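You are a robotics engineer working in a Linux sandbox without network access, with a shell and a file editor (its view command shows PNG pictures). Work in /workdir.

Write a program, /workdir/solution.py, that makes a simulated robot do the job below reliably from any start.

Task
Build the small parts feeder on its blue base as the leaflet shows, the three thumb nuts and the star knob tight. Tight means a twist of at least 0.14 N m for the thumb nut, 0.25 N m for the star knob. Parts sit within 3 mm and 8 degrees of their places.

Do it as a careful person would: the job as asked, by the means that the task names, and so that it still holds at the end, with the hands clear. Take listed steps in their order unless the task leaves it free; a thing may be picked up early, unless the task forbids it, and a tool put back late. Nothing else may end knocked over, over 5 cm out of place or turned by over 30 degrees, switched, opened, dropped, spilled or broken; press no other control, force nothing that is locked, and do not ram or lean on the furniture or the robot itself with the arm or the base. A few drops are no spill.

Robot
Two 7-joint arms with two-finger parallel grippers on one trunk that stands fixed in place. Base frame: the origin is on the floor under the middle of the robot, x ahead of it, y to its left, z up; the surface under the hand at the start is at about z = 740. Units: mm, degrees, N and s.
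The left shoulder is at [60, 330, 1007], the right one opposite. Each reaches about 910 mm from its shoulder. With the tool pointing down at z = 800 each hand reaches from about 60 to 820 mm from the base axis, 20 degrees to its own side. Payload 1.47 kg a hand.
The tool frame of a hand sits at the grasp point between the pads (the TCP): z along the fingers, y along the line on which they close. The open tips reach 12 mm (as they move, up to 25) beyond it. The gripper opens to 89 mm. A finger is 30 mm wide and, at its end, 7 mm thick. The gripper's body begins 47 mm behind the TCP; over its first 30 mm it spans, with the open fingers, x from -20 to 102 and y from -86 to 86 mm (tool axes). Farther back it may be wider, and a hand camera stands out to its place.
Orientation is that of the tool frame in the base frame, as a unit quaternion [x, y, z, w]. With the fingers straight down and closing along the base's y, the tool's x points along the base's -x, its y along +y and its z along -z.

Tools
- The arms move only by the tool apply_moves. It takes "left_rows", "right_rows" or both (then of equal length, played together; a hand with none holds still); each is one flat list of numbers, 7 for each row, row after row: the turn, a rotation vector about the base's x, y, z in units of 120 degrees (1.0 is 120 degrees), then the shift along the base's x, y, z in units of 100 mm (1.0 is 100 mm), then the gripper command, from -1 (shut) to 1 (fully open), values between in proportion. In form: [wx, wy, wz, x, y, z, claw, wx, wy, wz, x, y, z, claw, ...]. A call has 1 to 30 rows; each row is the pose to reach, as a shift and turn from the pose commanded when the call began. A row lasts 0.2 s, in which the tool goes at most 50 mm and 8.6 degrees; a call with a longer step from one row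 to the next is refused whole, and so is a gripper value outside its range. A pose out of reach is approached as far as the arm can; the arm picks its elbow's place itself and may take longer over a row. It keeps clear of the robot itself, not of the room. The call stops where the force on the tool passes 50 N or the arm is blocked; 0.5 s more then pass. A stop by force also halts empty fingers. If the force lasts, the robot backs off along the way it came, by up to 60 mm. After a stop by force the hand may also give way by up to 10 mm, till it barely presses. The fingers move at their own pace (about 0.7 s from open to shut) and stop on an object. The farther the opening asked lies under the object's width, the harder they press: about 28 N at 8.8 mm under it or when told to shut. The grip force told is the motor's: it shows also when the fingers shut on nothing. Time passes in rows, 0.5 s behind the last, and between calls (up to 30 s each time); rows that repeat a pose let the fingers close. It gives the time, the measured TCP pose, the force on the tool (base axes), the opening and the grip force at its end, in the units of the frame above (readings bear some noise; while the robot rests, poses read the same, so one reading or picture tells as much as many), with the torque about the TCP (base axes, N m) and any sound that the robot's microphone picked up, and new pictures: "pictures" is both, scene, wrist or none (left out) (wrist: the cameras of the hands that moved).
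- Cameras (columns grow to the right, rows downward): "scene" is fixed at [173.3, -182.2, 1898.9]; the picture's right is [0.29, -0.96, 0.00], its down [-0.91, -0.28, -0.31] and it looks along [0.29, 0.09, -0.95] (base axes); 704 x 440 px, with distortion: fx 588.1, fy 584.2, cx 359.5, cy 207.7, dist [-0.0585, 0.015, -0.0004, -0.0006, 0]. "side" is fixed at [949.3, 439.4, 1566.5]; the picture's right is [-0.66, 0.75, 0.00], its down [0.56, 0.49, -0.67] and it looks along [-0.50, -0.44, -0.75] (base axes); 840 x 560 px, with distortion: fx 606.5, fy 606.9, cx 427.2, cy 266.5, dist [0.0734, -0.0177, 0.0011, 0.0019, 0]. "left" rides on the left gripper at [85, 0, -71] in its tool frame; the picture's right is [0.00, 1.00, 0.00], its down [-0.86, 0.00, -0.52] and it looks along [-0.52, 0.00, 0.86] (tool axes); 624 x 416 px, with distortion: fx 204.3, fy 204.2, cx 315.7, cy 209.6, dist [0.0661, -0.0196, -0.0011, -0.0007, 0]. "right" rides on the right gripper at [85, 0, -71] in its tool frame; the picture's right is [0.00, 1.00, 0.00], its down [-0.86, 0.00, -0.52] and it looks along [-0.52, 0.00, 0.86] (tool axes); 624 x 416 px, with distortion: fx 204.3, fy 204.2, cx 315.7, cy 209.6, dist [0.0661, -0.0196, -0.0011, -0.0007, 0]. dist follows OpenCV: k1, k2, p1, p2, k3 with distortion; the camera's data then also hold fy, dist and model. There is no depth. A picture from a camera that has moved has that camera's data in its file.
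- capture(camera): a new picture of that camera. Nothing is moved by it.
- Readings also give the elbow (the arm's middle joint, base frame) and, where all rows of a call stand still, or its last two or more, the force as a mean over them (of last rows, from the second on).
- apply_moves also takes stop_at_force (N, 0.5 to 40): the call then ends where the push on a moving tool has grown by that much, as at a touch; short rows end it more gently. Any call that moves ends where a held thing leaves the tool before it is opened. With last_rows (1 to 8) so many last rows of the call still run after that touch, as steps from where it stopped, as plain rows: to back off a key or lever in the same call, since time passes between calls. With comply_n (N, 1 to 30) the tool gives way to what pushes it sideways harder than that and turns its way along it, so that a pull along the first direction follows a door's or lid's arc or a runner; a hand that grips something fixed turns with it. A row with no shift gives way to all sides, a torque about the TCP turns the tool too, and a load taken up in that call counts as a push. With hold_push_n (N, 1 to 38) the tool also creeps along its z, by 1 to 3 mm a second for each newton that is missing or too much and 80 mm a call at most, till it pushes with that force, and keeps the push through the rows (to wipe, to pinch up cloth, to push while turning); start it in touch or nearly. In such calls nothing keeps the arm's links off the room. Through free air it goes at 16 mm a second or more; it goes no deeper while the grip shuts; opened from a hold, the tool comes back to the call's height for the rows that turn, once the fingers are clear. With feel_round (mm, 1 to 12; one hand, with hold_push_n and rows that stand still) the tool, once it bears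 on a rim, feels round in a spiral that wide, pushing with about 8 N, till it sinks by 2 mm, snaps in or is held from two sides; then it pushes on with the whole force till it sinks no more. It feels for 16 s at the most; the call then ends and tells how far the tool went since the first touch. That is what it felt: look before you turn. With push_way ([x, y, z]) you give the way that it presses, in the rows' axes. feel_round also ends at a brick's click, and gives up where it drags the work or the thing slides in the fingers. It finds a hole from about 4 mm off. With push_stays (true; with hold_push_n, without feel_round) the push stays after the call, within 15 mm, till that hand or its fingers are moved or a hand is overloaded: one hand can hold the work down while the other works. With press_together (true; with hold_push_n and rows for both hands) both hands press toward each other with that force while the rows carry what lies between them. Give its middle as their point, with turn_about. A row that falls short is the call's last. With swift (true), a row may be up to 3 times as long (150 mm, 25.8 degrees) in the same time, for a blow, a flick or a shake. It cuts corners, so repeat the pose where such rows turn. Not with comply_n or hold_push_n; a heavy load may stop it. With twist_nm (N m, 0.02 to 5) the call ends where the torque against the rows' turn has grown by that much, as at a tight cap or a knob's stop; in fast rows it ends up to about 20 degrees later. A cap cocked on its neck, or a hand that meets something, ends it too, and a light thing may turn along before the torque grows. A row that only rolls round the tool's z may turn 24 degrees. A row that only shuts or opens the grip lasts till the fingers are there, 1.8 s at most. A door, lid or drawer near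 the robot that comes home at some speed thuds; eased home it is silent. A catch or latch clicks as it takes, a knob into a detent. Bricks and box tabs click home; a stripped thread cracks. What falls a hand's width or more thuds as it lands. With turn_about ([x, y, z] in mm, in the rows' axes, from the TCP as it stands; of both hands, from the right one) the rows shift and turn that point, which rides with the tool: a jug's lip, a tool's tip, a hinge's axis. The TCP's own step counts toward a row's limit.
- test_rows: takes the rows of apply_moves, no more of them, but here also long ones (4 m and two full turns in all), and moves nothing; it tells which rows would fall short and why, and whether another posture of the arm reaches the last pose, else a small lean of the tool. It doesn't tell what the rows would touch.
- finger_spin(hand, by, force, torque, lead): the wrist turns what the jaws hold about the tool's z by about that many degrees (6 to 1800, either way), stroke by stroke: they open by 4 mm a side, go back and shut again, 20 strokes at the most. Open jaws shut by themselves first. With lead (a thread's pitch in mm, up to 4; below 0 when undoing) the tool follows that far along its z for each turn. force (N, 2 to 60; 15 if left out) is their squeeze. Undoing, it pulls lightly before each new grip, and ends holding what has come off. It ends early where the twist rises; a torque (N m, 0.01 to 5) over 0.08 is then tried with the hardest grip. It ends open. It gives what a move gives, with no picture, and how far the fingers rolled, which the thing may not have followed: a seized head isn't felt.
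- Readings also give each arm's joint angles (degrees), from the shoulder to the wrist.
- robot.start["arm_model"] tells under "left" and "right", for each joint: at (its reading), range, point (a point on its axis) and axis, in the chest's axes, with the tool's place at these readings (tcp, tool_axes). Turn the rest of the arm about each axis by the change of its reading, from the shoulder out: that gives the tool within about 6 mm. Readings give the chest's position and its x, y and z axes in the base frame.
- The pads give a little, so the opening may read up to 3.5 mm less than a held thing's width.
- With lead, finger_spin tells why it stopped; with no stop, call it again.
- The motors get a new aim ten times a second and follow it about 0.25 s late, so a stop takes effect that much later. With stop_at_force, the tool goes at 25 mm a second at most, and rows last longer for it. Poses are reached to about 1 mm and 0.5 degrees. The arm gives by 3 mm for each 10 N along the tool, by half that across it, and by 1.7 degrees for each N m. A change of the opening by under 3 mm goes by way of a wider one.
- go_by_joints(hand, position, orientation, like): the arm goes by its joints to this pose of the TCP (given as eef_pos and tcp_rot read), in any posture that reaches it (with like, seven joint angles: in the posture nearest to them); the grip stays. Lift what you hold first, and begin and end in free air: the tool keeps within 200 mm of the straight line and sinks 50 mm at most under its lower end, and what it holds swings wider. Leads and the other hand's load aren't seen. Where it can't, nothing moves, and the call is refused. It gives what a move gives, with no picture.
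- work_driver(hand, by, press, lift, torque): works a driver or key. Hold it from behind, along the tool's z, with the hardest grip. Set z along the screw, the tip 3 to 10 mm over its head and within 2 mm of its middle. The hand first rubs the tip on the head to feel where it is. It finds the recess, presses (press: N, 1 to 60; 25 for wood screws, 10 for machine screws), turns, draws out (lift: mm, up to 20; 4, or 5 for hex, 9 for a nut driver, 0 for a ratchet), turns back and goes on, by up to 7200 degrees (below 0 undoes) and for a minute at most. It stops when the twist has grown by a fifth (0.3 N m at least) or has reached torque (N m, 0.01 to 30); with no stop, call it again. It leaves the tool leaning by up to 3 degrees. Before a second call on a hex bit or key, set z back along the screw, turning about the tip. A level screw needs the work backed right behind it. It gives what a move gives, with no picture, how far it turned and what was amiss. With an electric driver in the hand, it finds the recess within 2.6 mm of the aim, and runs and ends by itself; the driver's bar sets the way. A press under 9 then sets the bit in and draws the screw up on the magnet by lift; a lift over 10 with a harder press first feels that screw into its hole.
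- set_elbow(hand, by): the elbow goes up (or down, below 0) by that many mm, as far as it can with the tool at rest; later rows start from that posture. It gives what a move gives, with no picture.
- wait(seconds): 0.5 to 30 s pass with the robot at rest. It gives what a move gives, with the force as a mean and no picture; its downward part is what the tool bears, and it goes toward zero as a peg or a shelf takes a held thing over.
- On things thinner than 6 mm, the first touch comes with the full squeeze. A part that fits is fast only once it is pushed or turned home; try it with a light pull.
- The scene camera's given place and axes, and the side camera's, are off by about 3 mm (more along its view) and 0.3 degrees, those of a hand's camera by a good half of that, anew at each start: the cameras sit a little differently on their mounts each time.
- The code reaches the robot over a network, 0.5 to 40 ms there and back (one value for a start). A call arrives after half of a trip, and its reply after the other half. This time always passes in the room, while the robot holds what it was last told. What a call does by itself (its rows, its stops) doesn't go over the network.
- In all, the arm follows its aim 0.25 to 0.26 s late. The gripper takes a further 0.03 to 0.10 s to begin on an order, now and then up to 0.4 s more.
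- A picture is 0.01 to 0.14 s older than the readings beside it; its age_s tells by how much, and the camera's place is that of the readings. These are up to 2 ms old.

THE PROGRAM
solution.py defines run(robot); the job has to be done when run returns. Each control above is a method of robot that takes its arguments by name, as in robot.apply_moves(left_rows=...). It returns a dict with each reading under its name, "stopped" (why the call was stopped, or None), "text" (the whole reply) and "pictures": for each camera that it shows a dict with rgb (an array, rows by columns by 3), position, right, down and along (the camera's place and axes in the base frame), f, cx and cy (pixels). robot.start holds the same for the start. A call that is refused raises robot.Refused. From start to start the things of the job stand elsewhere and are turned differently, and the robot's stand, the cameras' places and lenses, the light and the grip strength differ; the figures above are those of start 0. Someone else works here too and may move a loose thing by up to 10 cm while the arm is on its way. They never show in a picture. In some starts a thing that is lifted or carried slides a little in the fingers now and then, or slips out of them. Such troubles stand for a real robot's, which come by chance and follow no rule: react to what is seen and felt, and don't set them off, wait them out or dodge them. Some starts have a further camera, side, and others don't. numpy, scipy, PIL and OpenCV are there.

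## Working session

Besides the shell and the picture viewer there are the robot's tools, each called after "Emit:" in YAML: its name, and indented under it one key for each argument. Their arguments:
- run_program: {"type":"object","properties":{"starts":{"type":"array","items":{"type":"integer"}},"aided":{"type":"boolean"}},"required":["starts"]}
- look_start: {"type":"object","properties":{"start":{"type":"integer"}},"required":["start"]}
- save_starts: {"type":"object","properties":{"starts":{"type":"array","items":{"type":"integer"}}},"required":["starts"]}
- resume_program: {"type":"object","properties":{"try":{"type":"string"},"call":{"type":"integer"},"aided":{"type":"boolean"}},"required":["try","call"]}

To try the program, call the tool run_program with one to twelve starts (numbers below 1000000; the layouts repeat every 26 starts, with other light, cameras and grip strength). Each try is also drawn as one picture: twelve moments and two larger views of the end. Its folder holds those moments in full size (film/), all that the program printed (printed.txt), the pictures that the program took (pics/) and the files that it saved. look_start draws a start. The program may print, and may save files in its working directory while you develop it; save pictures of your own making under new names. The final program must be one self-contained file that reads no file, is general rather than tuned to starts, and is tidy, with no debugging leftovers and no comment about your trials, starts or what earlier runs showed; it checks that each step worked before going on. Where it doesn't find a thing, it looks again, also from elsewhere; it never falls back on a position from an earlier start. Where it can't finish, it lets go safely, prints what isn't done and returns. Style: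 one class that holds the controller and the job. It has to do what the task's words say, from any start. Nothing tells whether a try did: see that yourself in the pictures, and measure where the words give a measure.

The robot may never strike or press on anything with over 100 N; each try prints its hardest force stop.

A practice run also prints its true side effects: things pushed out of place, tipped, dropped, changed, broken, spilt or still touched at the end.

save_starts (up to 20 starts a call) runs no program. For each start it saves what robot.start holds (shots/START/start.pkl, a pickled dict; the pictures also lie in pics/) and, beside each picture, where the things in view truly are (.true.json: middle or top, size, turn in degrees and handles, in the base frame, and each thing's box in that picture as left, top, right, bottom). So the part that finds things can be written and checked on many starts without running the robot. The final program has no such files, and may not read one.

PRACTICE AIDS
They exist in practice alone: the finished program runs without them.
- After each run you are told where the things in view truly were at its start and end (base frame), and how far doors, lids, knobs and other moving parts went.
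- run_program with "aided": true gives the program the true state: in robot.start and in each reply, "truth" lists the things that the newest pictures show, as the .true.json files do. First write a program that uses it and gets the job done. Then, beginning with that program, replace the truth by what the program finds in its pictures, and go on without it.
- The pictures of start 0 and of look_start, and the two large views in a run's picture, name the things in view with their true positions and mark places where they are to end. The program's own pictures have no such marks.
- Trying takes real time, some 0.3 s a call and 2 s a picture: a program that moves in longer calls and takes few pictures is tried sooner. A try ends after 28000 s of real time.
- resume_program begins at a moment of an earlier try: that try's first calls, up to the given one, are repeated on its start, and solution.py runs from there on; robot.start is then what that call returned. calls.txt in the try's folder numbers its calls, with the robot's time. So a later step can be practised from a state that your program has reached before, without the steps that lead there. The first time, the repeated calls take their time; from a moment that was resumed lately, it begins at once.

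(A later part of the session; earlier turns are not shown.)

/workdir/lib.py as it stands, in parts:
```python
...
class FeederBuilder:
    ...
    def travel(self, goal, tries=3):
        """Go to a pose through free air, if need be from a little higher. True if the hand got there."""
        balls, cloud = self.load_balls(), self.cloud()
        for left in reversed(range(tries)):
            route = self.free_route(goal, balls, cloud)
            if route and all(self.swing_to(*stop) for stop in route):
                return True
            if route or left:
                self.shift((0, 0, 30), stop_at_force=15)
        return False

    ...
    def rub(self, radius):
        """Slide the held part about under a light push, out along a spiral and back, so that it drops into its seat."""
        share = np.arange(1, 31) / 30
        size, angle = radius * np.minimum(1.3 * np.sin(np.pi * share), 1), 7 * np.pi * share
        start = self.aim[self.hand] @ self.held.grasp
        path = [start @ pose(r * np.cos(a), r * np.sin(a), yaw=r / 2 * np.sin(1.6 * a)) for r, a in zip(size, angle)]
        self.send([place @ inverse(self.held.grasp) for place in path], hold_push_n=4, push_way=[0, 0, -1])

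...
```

```bash
cd /workdir; cut -c1-230 runs/011_start12/trace.txt | sed 's/ stop_at_force=/ s/; s/hold_push_n=/push/' | head -150
```

```text
   21.0 #17 spot feeder base q1.55[460.7 -80.9 740.3 y-90.1 t0.3]; q0.16[509.3 -525.7 736.4 y50.0 t0.1] (2.2s)
   21.0 #17 spot leaflet q0.77[650.1 -113.6 740.3 y-1.2 t0.2] (2.3s)
   62.2 #44 calibrate 8 views base[460.2 -80.0 740.0 y-90.0 t0.1] scene[ 0.52  0.97 -3.29 -0.31  0.14  0.07] right[-0.48 -0.22  1.09 -0.22 -0.07  0.08] left[-0.31  0.51  1.05  0.01  0.05 -0.06] side[-0.48 -0.59  0.28  0.18 -0.15 -
   92.0 #72 spot leaflet q1.02[640.6 -113.2 740.5 y-1.9 t0.3] (3.8s)
   92.0 #72 spot drive cover q1.58[598.4 276.2 740.6 y-5.0 t0.4]; q0.46[763.9 -66.7 740.0 y8.5 t0.0]; q0.20[717.0 -240.1 740.0 y1.4 t0.0] (2.3s)
   92.0 #72 spot feeder bowl q0.82[490.6 -516.5 740.6 y-23.9 t0.4]; q-0.01[334.6 330.6 740.2 y-119.4 t0.1] (4.3s)
   92.0 #72 spot drive plate q1.36[344.7 322.9 740.1 y36.4 t0.1]; q0.43[484.0 -511.0 740.0 y122.1 t0.0] (3.7s)
   92.0 #72 spot holders q1.25[291.4 -255.4 740.5 y0.0 t0.1] (13.4s)
   92.0 #72 spot magnet coil q1.42[582.9 -79.9 740.0 y79.8 t0.1]; q-0.48[865.7 -436.2 748.0 y134.0 t0.0] (3.9s)
   92.0 #72 spot spring pack q1.03[257.0 -65.7 748.0 y-166.0 t0.1]; q1.01[256.6 -134.5 748.0 y-127.6 t0.0]; q0.75[373.9 161.0 740.1 y122.9 t0.2]; q-0.54[476.5 -274.6 752.1 y149.8 t55.6]; q-0.95[327.3 -337.0 740.0 y-27.6 t0.0] (10.
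   92.0 #72 spot light gate q1.47[571.3 -163.4 740.0 y-3.3 t0.2]; q-0.29[327.5 -340.5 740.0 y162.5 t0.0]; q-0.33[477.0 -282.6 748.8 y-29.3 t53.8] (5.5s)
   92.0 #72 spot track wiper q1.15[441.1 -266.8 748.0 y93.8 t0.1]; q-0.31[886.8 218.7 746.8 y35.9 t38.9]; q-0.63[659.1 -197.7 764.9 y177.8 t0.0] (5.5s)
   92.0 #72 spot air jet q1.22[521.3 -340.6 740.0 y-53.9 t0.1]; q-0.46[872.0 229.3 740.0 y112.4 t0.0]; q-0.68[832.9 205.9 767.4 y99.7 t116.6] (4.8s)
   92.0 #72 spot thumb nut q1.29[368.5 62.6 740.0 y179.7 t0.0]; q1.20[484.9 -271.0 748.0 y-13.9 t0.0]; q1.20[329.0 -335.5 740.0 y-34.9 t0.0]; q-0.09[378.6 -88.9 762.3 y67.1 t96.3]; q-0.13[653.0 -242.5 757.5 y164.6 t90.4] (9.2s)
   92.0 #72 spot centre cone q1.67[552.4 71.8 740.1 y0.4 t0.2]; q0.57[659.4 -301.2 761.3 y135.5 t51.7]; q0.33[664.3 68.7 765.7 y175.7 t71.3] (5.1s)
   92.0 #72 spot star knob q0.97[462.1 114.5 740.0 y149.8 t0.1]; q0.10[203.7 137.2 740.0 y0.1 t0.0]; q0.06[186.3 55.8 759.2 y-87.6 t86.3] (8.4s)
   92.0 #72 spot clamp washer q1.00[292.2 -255.0 756.0 y18.6 t0.0] (1.6s)
   92.0 #72 plan magnet coil FIT left c2.1 w20 take[582.9 -79.8 819.8 y-100.2 t179.9] o34 leave[460.2 -79.8 843.8 y-90.0 t179.9] o34 goal[460.2 -80.0 764.0 y90.0 t0.1] (0.1s)
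  130.0 #79 inspect magnet coil left 2v q1.39[582.8 -80.3 740.0 y80.1 t0.1] truth d[-0.3 -0.3  0. ] y-100.0 t0 (3.4s)
  130.0 #79 plan magnet coil FIT left c2.1 w20 take[582.7 -80.3 819.8 y-99.9 t179.9] o34 leave[460.2 -79.8 843.8 y-90.0 t179.9] o34 goal[460.2 -80.0 764.0 y90.0 t0.1] (0.1s)
  143.1 #89 pick magnet coil True o19.8 g28.1 F[0.6, -0.9, -4.2] held d[ 0.3 -0.6 -0.2] t0/0 (0.4s)
  145.7 #92 sight [-1.3 -0.1 -0.   0.  -0.1 -0. ] o19.8 held d[ 0.   0.5 -0.3] t0/0 (0.2s)
  148.8 #96 sight [ 0.5 -0.1 -0.1  0.1  1.8 -0. ] o19.8 held d[ 0.6  0.  -0. ] t2/0 (0.2s)
  149.8 #98    apply_ s3 [460.4, -81.5, 850.9] F [0.1, -1.2, -5.1] o 19.8 stopped  5 :  changed by as much  held d[ 0.5 -0.6 -0.1] t0/1
  151.4 #99    apply_ push4 [460.2, -81.2, 843.6] F [-1.3, -0.4, 2.1] o 19.8   held d[ 0.4 -0.4  0.6] t1/1
  157.9 #100    apply_ push10 [460.2, -81.0, 843.6] F [-3.7, 0.1, 5.8] o 19.8   held d[ 0.4 -0.2  0.6] t1/1
  159.9 #101 insert True at[ 0.3 -0.6  0.6 -0.2 -0.1 -0.1] held d[ 0.4 -0.3  0.6] t0/1 (0.9s)
  171.1 #110 seated magnet coil False q1.03 off[ 2.2 -0.4  1.  -0.4 -1.9  0.4] truth d[1.  0.2 1. ] y-90.0 t0 (0.0s)
  177.6 #116 inspect magnet coil left 2v q1.01[460.5 -80.1 763.7 y90.8 t0.2] truth d[ 0.5 -0.2 -0.3] y-90.0 t0 (2.6s)
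  177.6 #116 seated magnet coil True q1.01 off[ 0.5 -0.4 -0.3  0.4  0.1  0.7] truth d[ 0.4 -0.  -0. ] y-90.0 t0 ==== (0.0s)
  177.6 #116 plan spring pack FIT left c2.3 w22 take[251.0 -67.1 827.3 y14.0 t179.9] o36 leave[513.9 -85.8 843.3 y90.0 t179.9] o36 goal[513.9 -79.7 764.0 y-90.0 t0.1] (0.1s)
  185.7 #122 inspect spring pack left 2v q0.80[257.0 -65.6 748.0 y-166.8 t0.1] truth d[0.  0.5 0.5] y-166.0 t0 (2.9s)
  185.7 #122 plan spring pack FIT left c2.3 w22 take[250.9 -66.9 827.3 y13.2 t179.9] o36 leave[513.9 -85.8 843.3 y90.0 t179.9] o36 goal[513.9 -79.7 764.0 y-90.0 t0.1] (0.1s)
  202.1 #133 pick spring pack True o22.0 g27.2 F[0.4, -0.1, -2.0] held d[-0.4  0.  -0.5] t0/0 (0.5s)
  205.1 #136 sight [-0.7 -0.1 -0.   0.   1.1 -0. ] o22.0 held d[-0.5 -0.9 -0.4] t1/0 (0.2s)
  208.3 #140 sight [-0.1  0.1 -0.  -0.   0.5  0. ] o22.0 held d[-0.1 -0.1 -0.2] t1/1 (0.2s)
  209.3 #142    apply_ s3 [513.8, -84.8, 844.1] F [-0.5, 0.4, -0.7] o 22.0 stopped  8 :  changed by as much  held d[-0.2 -0.1 -0.1] t0/1
  211.8 #143    apply_ push10 [514.0, -85.7, 843.8] F [-2.4, 1.7, 7.8] o 22.0   held d[ 0.1 -1.  -0.4] t0/1
  213.8 #144 insert True at[ 0.2 -1.1  0.2  0.  -0.2 -0. ] held d[-0.1 -0.8 -0.3] t0/1 (0.7s)
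  222.6 #153 seated spring pack True q1.26 off[-0.3 -1.  -0.   0.1  0.2  0.1] truth d[-0.3  0.2  0.5] y-90.0 t0 ==== (0.0s)
  222.6 #153 plan spring pack FIT left c3.1 w22 take[252.8 -139.4 827.3 y-127.6 t180.0] o36 leave[438.4 -29.8 843.1 y30.0 t179.9] o36 goal[433.0 -33.1 763.9 y30.0 t0.1] (0.1s)
  228.8 #159 inspect spring pack left 2v q1.32[256.6 -134.4 748.0 y-126.3 t0.1] truth d[-0.3 -0.4  0.5] y-127.0 t0 (2.7s)
  228.8 #159 plan spring pack FIT left c3.2 w22 take[253.0 -139.5 827.3 y-126.3 t179.9] o36 leave[438.4 -29.8 843.1 y30.0 t179.9] o36 goal[433.0 -33.1 763.9 y30.0 t0.1] (0.1s)
  242.9 #168 pick spring pack True o21.9 g28.3 F[0.7, -0.1, -2.6] held d[0.3 0.1 0. ] t0/0 (0.4s)
  247.1 #171 sight [-0.8 -0.  -0.   0.  -0.7 -0. ] o21.9 held d[-0.7 -0.5  0. ] t1/0 (0.2s)
  250.2 #175 sight [ 0.1 -0.   0.  -0.  -0.1 -0. ] o21.9 held d[-1.2 -0.6  0.3] t0/1 (0.2s)
  251.2 #177    apply_ s3 [439.0, -29.8, 851.3] F [-1.2, 0.0, -0.4] o 21.9 stopped  5 :  changed by as much  held d[-0.2 -0.4  0. ] t0/1
  252.8 #178    apply_ push4 [438.8, -29.2, 843.2] F [-0.3, 0.3, 3.2] o 21.9   held d[-0.4  0.2 -0.1] t0/1
  259.3 #179    apply_ push10 [439.2, -29.2, 842.7] F [-2.7, 1.0, 9.2] o 21.9   held d[-1.   0.3  0.4] t0/0
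  261.4 #180 insert True at[-0.1  0.3  0.2  0.   0.1  0.1] held d[-1.   0.2  0.5] t0/0 (0.7s)
  271.6 #189 seated spring pack True q1.07 off[0.8 0.7 0.3 0.1 0.1 1.2] truth d[-0.1 -0.3  0.4] y30.0 t0 ==== (0.0s)
  271.6 #189 plan spring pack FIT left c2.7 w22 take[370.5 166.1 819.3 y-57.1 t179.8] o36 leave[427.7 -123.4 843.3 y-30.0 t179.9] o36 goal[433.2 -126.7 764.1 y150.0 t0.1] (0.1s)
  280.2 #195 inspect spring pack left 2v q1.04[373.9 160.6 740.0 y123.1 t0.1] truth d[-0.   0.7  0.5] y123.0 t0 (2.9s)
  280.2 #195 plan spring pack FIT left c2.7 w22 take[370.6 166.0 819.3 y-56.9 t179.9] o36 leave[427.7 -123.4 843.3 y-30.0 t179.9] o36 goal[433.2 -126.7 764.1 y150.0 t0.1] (0.1s)
  294.1 #206 pick spring pack True o21.9 g28.0 F[-0.1, -0.2, -1.4] held d[ 1.1 -1.  -0.1] t0/0 (0.4s)
  297.9 #210 sight [-1.8 -0.  -0.  -0.   0.2  0. ] o21.9 held d[-0.3  0.2  0.5] t0/0 (0.2s)
  301.2 #214 sight [ 0.1 -0.   0.  -0.   0.3 -0. ] o21.9 held d[-1.1  0.6  0.3] t1/0 (0.2s)
  302.2 #216    apply_ s3 [428.1, -124.5, 852.4] F [0.2, 0.5, -2.1] o 21.9 stopped  5 :  changed by as much  held d[-1.   0.3 -0.4] t0/0
  303.7 #217    apply_ push4 [427.9, -124.4, 843.5] F [0.1, 1.0, 2.6] o 21.9   held d[-0.1  0.4 -0.3] t0/0
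  310.2 #218    apply_ push10 [428.0, -124.5, 843.4] F [-1.8, 2.5, 9.8] o 21.9   held d[-1.   0.3 -0.4] t0/0
  312.2 #219 insert True at[-1.  -0.1  0.2  0.1 -0.2  0.3] held d[-1.   0.3 -0.3] t0/0 (1.1s)
  323.1 #228 seated spring pack True q1.00 off[-0.7 -0.1  0.4 -0.2 -0.   0.3] truth d[-0.4  0.1  0.6] y150.0 t0 ==== (0.0s)
  334.0 #238 seated spring pack True q1.06 off[ 0.2 -1.2 -0.3  0.  -0.2  0.4] truth d[ 0.3 -0.   0.5] y-90.0 t0 ==== (0.0s)
  334.0 #238 seated spring pack True q1.16 off[ 0.8  0.9 -0.2  0.2 -0.1  0. ] truth d[-0.2  0.7  0.4] y30.0 t0 ==== (0.0s)
  334.0 #238 seated spring pack True q1.01 off[-1.1  0.3 -0.   0.2  0.3  0.3] truth d[-1.   0.5  0.6] y150.0 t0 ==== (0.0s)
  334.0 #238 plan drive plate FIT left c3.0 w41.5 take[344.8 322.9 777.0 y6.4 t179.9] o56 leave[460.0 -79.8 871.3 y0.1 t179.9] o56 goal[460.0 -79.9 834.3 y30.1 t0.1] (0.4s)
  341.4 #244 inspect drive plate left 2v q1.47[344.6 323.1 740.2 y36.1 t0.1] truth d[-0.5  0.2 -0.3] y-83.0 t0 (1.5s)
  341.4 #244 plan drive plate FIT left c3.0 w41.5 take[344.5 323.1 777.1 y-53.9 t179.9] o56 leave[460.0 -79.8 871.3 y-59.9 t179.9] o56 goal[460.0 -79.9 834.3 y30.1 t0.1] (0.5s)
  353.3 #253 pick drive plate True o41.6 g27.9 F[0.3, -0.4, -3.7] held d[-0.2 -0.   0.4] t0/0 (0.4s)
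  358.5 #256 sight [-0.5 -0.1 -0.6 -0.2  0.2  0. ] o41.6 held d[-0.1  0.6  1.5] t1/0 (0.1s)
  361.4 #260 sight [ 0.1 -0.  -0.2 -0.  -0.1  0. ] o41.6 held d[-0.2  0.1  1.4] t0/0 (0.2s)
  362.4 #262    apply_ s3 [460.8, -80.3, 871.6] F [-0.8, 0.3, -2.5] o 41.6 stopped  12 :  changed by as much  held d[-0.1  0.   0.7] t0/0
  365.4 #263    apply_ push10 [461.1, -80.5, 871.6] F [-4.1, 3.9, 6.7] o 41.6   held d[ 0.2 -0.2  0.7] t0/0
  367.4 #264 insert True at[ 1.2 -0.5  0.9 -0.2  0.   0.1] held d[ 0.2 -0.2  0.7] t0/0 (1.5s)
  376.4 #273 seated drive plate True q1.40 off[ 0.8 -0.2  0.5 -0.1  0.2  0.1] truth d[ 0.2 -0.3  0.8] y-89.0 t0 ==== (0.0s)
  376.4 #273 plan thumb nut FIT right c4.7 w19 take[484.9 -271.0 779.3 y136.1 t180.0] o33 leave[515.2 -86.5 872.0 y-180.0 t179.9] o33 goal[515.2 -86.6 840.7 y30.0 t0.1] (0.4s)
  392.2 #284 inspect thumb nut right 3v q1.04[485.2 -270.6 748.0 y23.1 t0.0] truth d[ 0.1 -0.5  0.4] y2.0 t0 (4.2s)
  392.2 #284 plan thumb nut FIT right c3.8 w19 take[485.2 -270.6 779.3 y-66.9 t180.0] o33 leave[515.2 -86.5 872.0 y-30.0 t179.9] o33 goal[515.2 -86.6 840.7 y60.0 t0.1] (0.4s)
  408.6 #296 pick thumb nut True o19.2 g28.0 F[0.5, 0.4, -0.3] held d[-0.3 -0.3 -0. ] t0/0 (0.4s)
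  411.0 #299 sight [-1.3  0.  -0.1 -0.  -0.1  0. ] o19.2 held d[-1.1  0.2  0.4] t0/0 (0.2s)
  413.7 #303 sight [ 0.   0.  -0.  -0.  -0.1 -0. ] o19.2 held d[-0.6  0.4 -0.2] t0/0 (0.2s)
  414.6 #305    apply_ s3 [515.7, -86.6, 884.0] F [-0.8, -0.7, 0.5] o 19.2 stopped  4 :  changed by as much  held d[-0.5  0.3  0.6] t0/0
  415.9 #306    apply_ push4 [515.6, -86.7, 878.1] F [-2.5, -0.7, 3.5] o 19.2   held d[-0.6  0.3 -0.3] t0/1
  422.4 #306 insert True at[ 0.3 -0.2  6.6 -0.1  0.   0.3] held d[-0.6  0.3 -0.3] t0/1 (0.7s)
  422.4 #307    finger  [513.7, -87.0, 874.2] F [0.3, 0.1, -0.3] o 29.8  fingers rolled: 1180.0 
  491.9 #308    finger  [517.0, -83.3, 878.1] F [-0.2, 0.0, -0.2] o 49.9  fingers rolled: 911.0 
  561.4 #309    finger  [513.1, -86.0, 878.2] F [0.1, 0.5, -0.1] o 30.1 it turns too hard, or the strokes slip, at about 0.20 N m fingers rolled: 84.0 
  595.7 #319 seated thumb nut True q1.45 off[-0.  -0.1  0.9  1.9 -0.2  0. ] truth d[0.1 0.8 0.1] y17.0 t0 ==== (0.0s)
  595.7 #319 plan thumb nut FIT right c2.4 w19 take[368.5 62.5 771.3 y89.7 t180.0] o33 leave[438.3 -30.1 871.9 y90.2 t179.9] o33 goal[438.3 -30.2 840.6 y-179.8 t0.1] (0.7s)
  606.6 #328 inspect thumb nut right 3v q0.96[368.6 62.2 740.0 y-93.1 t0.0] truth d[0.7 0.2 0.4] y162.0 t0 (3.2s)
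  606.6 #328 plan thumb nut FIT right c2.4 w19 take[368.6 62.2 771.3 y86.9 t180.0] o33 leave[438.3 -30.1 871.9 y90.2 t179.9] o33 goal[438.3 -30.2 840.6 y-89.8 t0.1] (0.8s)
  619.2 #338 pick thumb nut True o19.2 g27.9 F[-0.1, -0.3, 0.7] held d[ 0.2  0.3 -0.2] t0/0 (0.3s)
  621.2 #341 sight [-0.7 -0.  -0.  -0.   0.2 -0. ] o19.2 held d[ 0.5 -0.9 -0.5] t0/0 (0.2s)
  623.9 #345 sight [-0.  -0.  -0.  -0.   0.2 -0. ] o19.2 held d[ 0.8 -0.7  0.2] t0/0 (0.2s)
  624.9 #347    apply_ s3 [438.4, -29.8, 878.4] F [0.9, 1.1, 1.0] o 19.2 stopped  5 :  changed by as much  held d[ 0.5 -0.3  0.4] t0/0
  626.9 #347 insert True at[ 0.1 -0.1  6.5  0.3 -0.  -0.1] held d[ 0.5 -0.3  0.4] t0/0 (0.5s)
  626.9 #348    finger  [440.6, -29.8, 875.3] F [-0.2, -0.1, 0.1] o 29.1  fingers rolled: 1110.0 
  687.5 #349    finger  [440.3, -29.6, 873.3] F [-0.5, -0.2, -0.1] o 29.1  fingers rolled: 1070.0 
  755.6 #350    finger  [439.7, -29.4, 874.1] F [-0.4, 1.3, -0.3] o 28.7 the twist at the wrist rose to the torque asked for fingers rolled: 2.0 
  787.0 #362 seated thumb nut True q1.51 off[ 0.6  1.2  1.1  1.3 -0.4 -0. ] truth d[ 0.3  0.5 -0.1] y145.0 t0 ==== (0.0s)
  787.0 #362 plan thumb nut FIT right c3.9 w19 take[329.0 -335.5 771.3 y-64.9 t180.0] o33 leave[428.1 -124.2 872.1 y0.2 t179.9] o33 goal[428.1 -124.3 840.8 y30.2 t0.1] (0.4s)
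  799.5 #371 inspect thumb nut right 3v q1.10[329.0 -335.5 740.0 y-5.5 t0.0] truth d[ 0.  -0.5  0.4] y-141.0 t0 (3.9s)
  799.5 #371 plan thumb nut FIT right c3.9 w19 take[329.0 -335.5 771.3 y114.5 t180.0] o33 leave[428.1 -124.2 872.1 y-179.8 t179.9] o33 goal[428.1 -124.3 840.8 y60.2 t0.1] (0.4s)
  812.0 #382 pick thumb nut True o18.8 g27.8 F[0.0, 1.0, -0.2] held d[ 0.6 -0.1 -0.4] t0/0 (0.4s)
  816.0 #385 sight [-0.7 -0.  -0.  -0.   0.3 -0. ] o18.8 held d[ 1.5  0.  -0.4] t0/0 (0.2s)
  818.7 #389 sight [ 0.  -0.  -0.   0.   0.2 -0. ] o18.8 held d[ 0.5  0.3 -0.5] t0/0 (0.2s)
  821.2 #391 insert True at[0.1 0.8 5.9 0.  0.2 0. ] held d[ 1.2 -0.5 -0. ] t0/0 (0.6s)
  821.2 #392    finger  [426.8, -123.6, 874.7] F [-0.6, 0.4, -0.2] o 29.1  fingers rolled: 1200.0 
  882.7 #393    finger  [427.5, -123.2, 873.8] F [-0.4, -0.6, -1.3] o 29.9  fingers rolled: 640.0 
  948.1 #394    finger  [427.8, -123.0, 875.2] F [0.5, 1.0, 0.1] o 29.4 the twist at the wrist rose to the torque asked for fingers rolled: 336.0 
 1036.6 #405 seated thumb nut True q0.93 off[-1.8  0.5  1.5 -1.7  3.4 -0.1] truth d[-0.8 -0.8  0.1] y-90.0 t0 ==== (0.0s)
 1036.6 #405 plan drive cover FIT left c5.4 w3.5 take[518.2 283.9 836.5 y-95.0 t179.6] o18 leave[419.1 -10.5 866.7 y-149.9 t179.9] o18 goal[459.6 -80.5 764.0 y-59.9 t0.1] (0.8s)
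 1050.2 #412 inspect drive cover left 2v q1.35[598.5 276.4 740.5 y-13.1 t0.3] truth d[-0.6 -0.3  0.4] y-28.0 t0 (1.4s)
 1050.2 #412 plan drive cover FIT left c4.7 w3.5 take[519.7 295.2 836.2 y-103.1 t179.7] o18 leave[419.1 -10.5 866.7 y-149.9 t179.9] o18 goal[459.6 -80.5 764.0 y-59.9 t0.1] (0.5s)
 1062.4 #421 pick drive cover True o3.8 g26.3 F[0.5, 0.6, -3.5] held d[1.3 0.1 2.1] t0/1 (0.3s)
 1069.0 #426 sight [-0.1  0.3  0.2 -1.4 -0.3 -0. ] o3.8 held d[ 0.3 -0.7  0.2] t2/2 (0.2s)
 1072.2 #430 sight [-0.1  0.2  0.1 -0.2  0.1 -0. ] o3.8 held d[-0.1 -0.1  0.5] t0/0 (0.2s)
 1074.5 #432 insert True at[ 1.7  0.8  5.7 -0.1  0.2 -0.4] held d[0.4 0.4 0.6] t0/0 (3.1s)
 1085.3 #443 seated drive cover True q1.52 off[-0.5  1.2  0.4 -0.   0.1 -0. ] truth d[-0.3  0.6 -0.1] y-76.0 t0 ==== (0.0s)
 1085.3 #443 plan feeder bowl FIT right c3.4 w4 take[555.1 -469.6 780.0 y126.1 t179.6] o18 leave[530.2 -119.7 905.3 y60.0 t179.9] o18 goal[461.0 -79.7 866.3 y-90.0 t0.1] (0.4s)
 1102.4 #451 inspect feeder bowl right 2v q1.15[490.2 -516.9 740.3 y101.2 t0.2] truth d[ 1.5 11.5  0.3] y-24.0 t0 (1.6s)
 1102.4 #451 plan feeder bowl FIT right c2.7 w4 take[429.9 -569.4 779.3 y-48.8 t179.8] o18 leave[530.3 -39.7 905.2 y120.0 t179.9] o18 goal[461.0 -79.7 866.3 y-90.0 t0.1] (0.3s)
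 1106.6 #456    apply_ s8 [429.4, -569.8, 805.3] F [0.6, 0.7, 0.3] o 17.6 stopped  3 :  changed by as much  
 1110.7 #459 pick feeder bowl False o17.6 g0.1 F[-0.1, 0.3, -1.3]  (0.3s)
 1110.7 #459 plan feeder bowl FIT right c2.7 w4 take[415.5 -545.6 779.1 y-68.8 t179.8] o18 leave[539.8 -65.8 905.2 y100.0 t179.9] o18 goal[461.0 -79.7 866.3 y-90.0 t0.1] (0.2s)
 1116.0 #465 inspect feeder bowl right 2v q1.19[490.4 -516.8 740.6 y-24.0 t0.4] truth d[0.6 0.5 0.7] y-24.0 t0 (1.2s)
 1116.0 #465 plan feeder bowl FIT right c2.7 w4 take[554.9 -469.6 779.6 y-54.0 t179.6] o18 leave[530.2 -119.7 905.3 y-120.0 t179.9] o18 goal[461.0 -79.7 866.3 y-90.0 t0.1] (0.4s)
 1128.9 #477 pick feeder bowl True o4.3 g26.6 F[0.2, 0.0, -5.7] held d[0.3 0.2 2.9] t0/1 (0.4s)
 1134.3 #481 sight [-0.8 -0.2  0.5  1.4 -0.4  0. ] o4.3 held d[0.7 0.1 1. ] t2/1 (0.2s)
 1137.2 #485 sight [ 0.1 -0.   0.3 -0.2  0.1  0.1] o4.3 held d[0.7 0.  1. ] t0/0 (0.2s)
 1138.2 #487    apply_ s3 [529.1, -119.5, 909.3] F [-1.2, 0.1, -5.3] o 4.3 stopped  4 :  changed by as much  held d[ 0.7 -0.4  0.1] t0/1
 1139.6 #488    apply_ push4 [529.6, -119.7, 907.2] F [0.0, -0.6, -0.4] o 4.3   held d[0.1 0.3 0.4] t0/1
 1146.1 #489    apply_ push4 [529.7, -119.8, 907.1] F [-1.1, -1.3, -2.8] o 4.3   held d[0.1 0.1 0.3] t0/1
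 1154.6 #492 sight [ 0.  -0.   0.2 -0.2  0.   0.1] o4.3 held d[-0.1  0.1  0.6] t0/0 (0.2s)
 1155.5 #494    apply_ s3 [529.0, -119.9, 907.9] F [0.2, 0.2, -4.7] o 4.3 stopped  5 :  changed by as much  held d[0.7 0.3 0.5] t0/0
 1157.3 #495    apply_ push4 [528.6, -119.8, 907.7] F [1.8, -0.6, -3.2] o 4.3   held d[0.2 0.1 0.5] t0/1
 1165.7 #498 sight [ 0.  -0.   0.2 -0.2  0.  -0. ] o4.3 held d[0.3 0.  0.6] t0/0 (0.2s)
 1166.6 #500    apply_ s3 [529.1, -119.9, 908.1] F [-0.4, 1.1, -5.6] o 4.3 stopped  5 :  changed by as much  held d[ 0.7 -0.1  0.6] t0/0
 1168.2 #501    apply_ push4 [529.5, -120.4, 907.4] F [-0.8, 0.4, -2.8] o 4.3   held d[ 1.  -0.5  0.3] t0/1
 1176.6 #504 sight [-0.   0.   0.1  0.1 -0.1  0. ] o4.3 held d[ 0.2 -0.1  0.1] t0/0 (0.2s)
 1177.5 #506    apply_ s3 [529.4, -120.0, 908.0] F [-1.1, -0.2, -5.6] o 4.3 stopped  5 :  changed by as much  held d[ 1.  -0.1  0.3] t0/0
 1179.2 #507    apply_ push4 [529.4, -120.0, 907.8] F [0.1, -1.6, -1.1] o 4.3   held d[ 1.  -0.2  0. ] t0/0
 1187.6 #510 sight [ 0.  -0.   0.1 -0.   0.1 -0. ] o4.3 held d[ 0.8 -0.2  0.9] t0/0 (0.2s)
 1188.5 #512    apply_ s3 [528.6, -120.1, 908.3] F [-0.1, -0.2, -4.6] o 4.3 stopped  5 :  changed by as much  held d[ 0.2 -0.4  0.4] t0/0
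 1190.2 #513    apply_ push4 [528.5, -119.8, 908.0] F [-0.3, 0.1, -0.9] o 4.3   held d[-0.  -0.2  0.3] t0/0
 1198.5 #516 sight [-0.  -0.   0.1 -0.1  0.1  0. ] o4.3 held d[0.6 0.5 0.1] t0/0 (0.2s)
 1199.5 #518    apply_ s3 [529.4, -119.8, 908.2] F [0.6, -0.1, -4.8] o 4.3 stopped  5 :  changed by as much  held d[ 1.  -0.   0.3] t0/0
 1201.1 #519    apply_ push4 [529.6, -119.8, 907.8] F [-1.5, -0.1, -2.3] o 4.3   held d[ 1.1 -0.2  0.1] t0/0
 1208.7 #520 insert False at[-0.2  0.3  9.  -0.2 -0.1 -0. ] held d[0.3 0.2 0.3] t0/0 (2.6s)
 1214.8 #525 sight [-0.  -0.1  0.1 -0.  -0.  -0. ] o4.3 held d[0.8 0.2 0.1] t0/0 (0.2s)
```

```bash
cd /workdir; cat > tv.py <<'E'
# tv.py RUN [from [to]] [-x regex to drop] : compact trace
import sys,re
a=sys.argv[1:];drop=None
if '-x' in a: i=a.index('-x');drop=a[i+1];a=a[:i]
lo,hi=(list(map(float,a[1:]))+[0,1e9][len(a)-1:])[:2]
prev=None
for l in open(f'/workdir/runs/{a[0]}/trace.txt'):
    try: t=float(l.split()[0])
    except Exception: continue
    if not lo<=t<=hi or drop and re.search(drop,l): continue
    l=l.rstrip()
    for x,y in ((' stop_at_force=',' s'),('hold_push_n=','push'),(r'stopped +\d+ : +changed by as much','STOP'),(r'\(\d+\.\ds\)',''),('apply_',''),('the twist at the wrist rose to the torque asked for','TORQUE'),('it turns too hard, or the strokes slip, at about','SLIP'),('fingers rolled:','roll'),(r'-0\.(?=[ \]])','0'),(r'\.(?=[ \]])',''),(' +',' '),(r'\[ ','['),(', ',' '),('spring pack','spring'),('thumb nut','nut'),('feeder bowl','bowl'),('centre cone','cone'),('drive ',''),('magnet ',''),(r'^ ?(\d+)\.\d',r'\1')): l=re.sub(x,y,l)
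    if ' plan ' in l:
        key=l.split('take')[0].split(' ',2)[2][:22]
        if key==prev: continue
        prev=key
    print(l[:200])
E
grep -n "plan feeder bowl" runs/011_start13/trace.txt | head -1; python3 tv.py 011_start13 1000 1800 | awk '/plan bowl/{f=1} f' | head -75
```

```text
203: 1772.8 #709 plan feeder bowl FIT right c3.6 w4 take[665.4 -309.5 779.5 y137.6 t179.8] o18 leave[582.3 -43.7 905.4 y35.4 t179.8] o18 goal[535.9 21.4 866.3 y-174.6 t0.2] (0.4s)
1772 #709 plan bowl FIT right c3.6 w4 take[665.4 -309.5 779.5 y137.6 t179.8] o18 leave[582.3 -43.7 905.4 y35.4 t179.8] o18 goal[535.9 21.4 866.3 y-174.6 t0.2] 
1784 #717 inspect bowl right 2v q1.07[611.5 -368.2 740.3 y52.7 t0.2] truth d[9.7 5.8 0.3] y-72.0 t0 
1784 #717 plan bowl FIT right c2.6 w4 take[532.2 -357.9 779.1 y-97.3 t179.8] o18 leave[582.3 -43.7 905.4 y35.4 t179.8] o18 goal[535.9 21.4 866.3 y-174.6 t0.2] 
1790 #722 s8 [532.7 -357.2 805.1] F [-0.4 0.5 0.7] o 18.4 STOP
1794 #725 pick bowl False o18.4 g0.0 F[-1.2 0.8 -0.7] 
1799 #731 inspect bowl right 2v q1.19[611.4 -367.9 740.3 y-72.6 t0.2] truth d[0.6 -0.4 0.3] y-72.0 t0 
```

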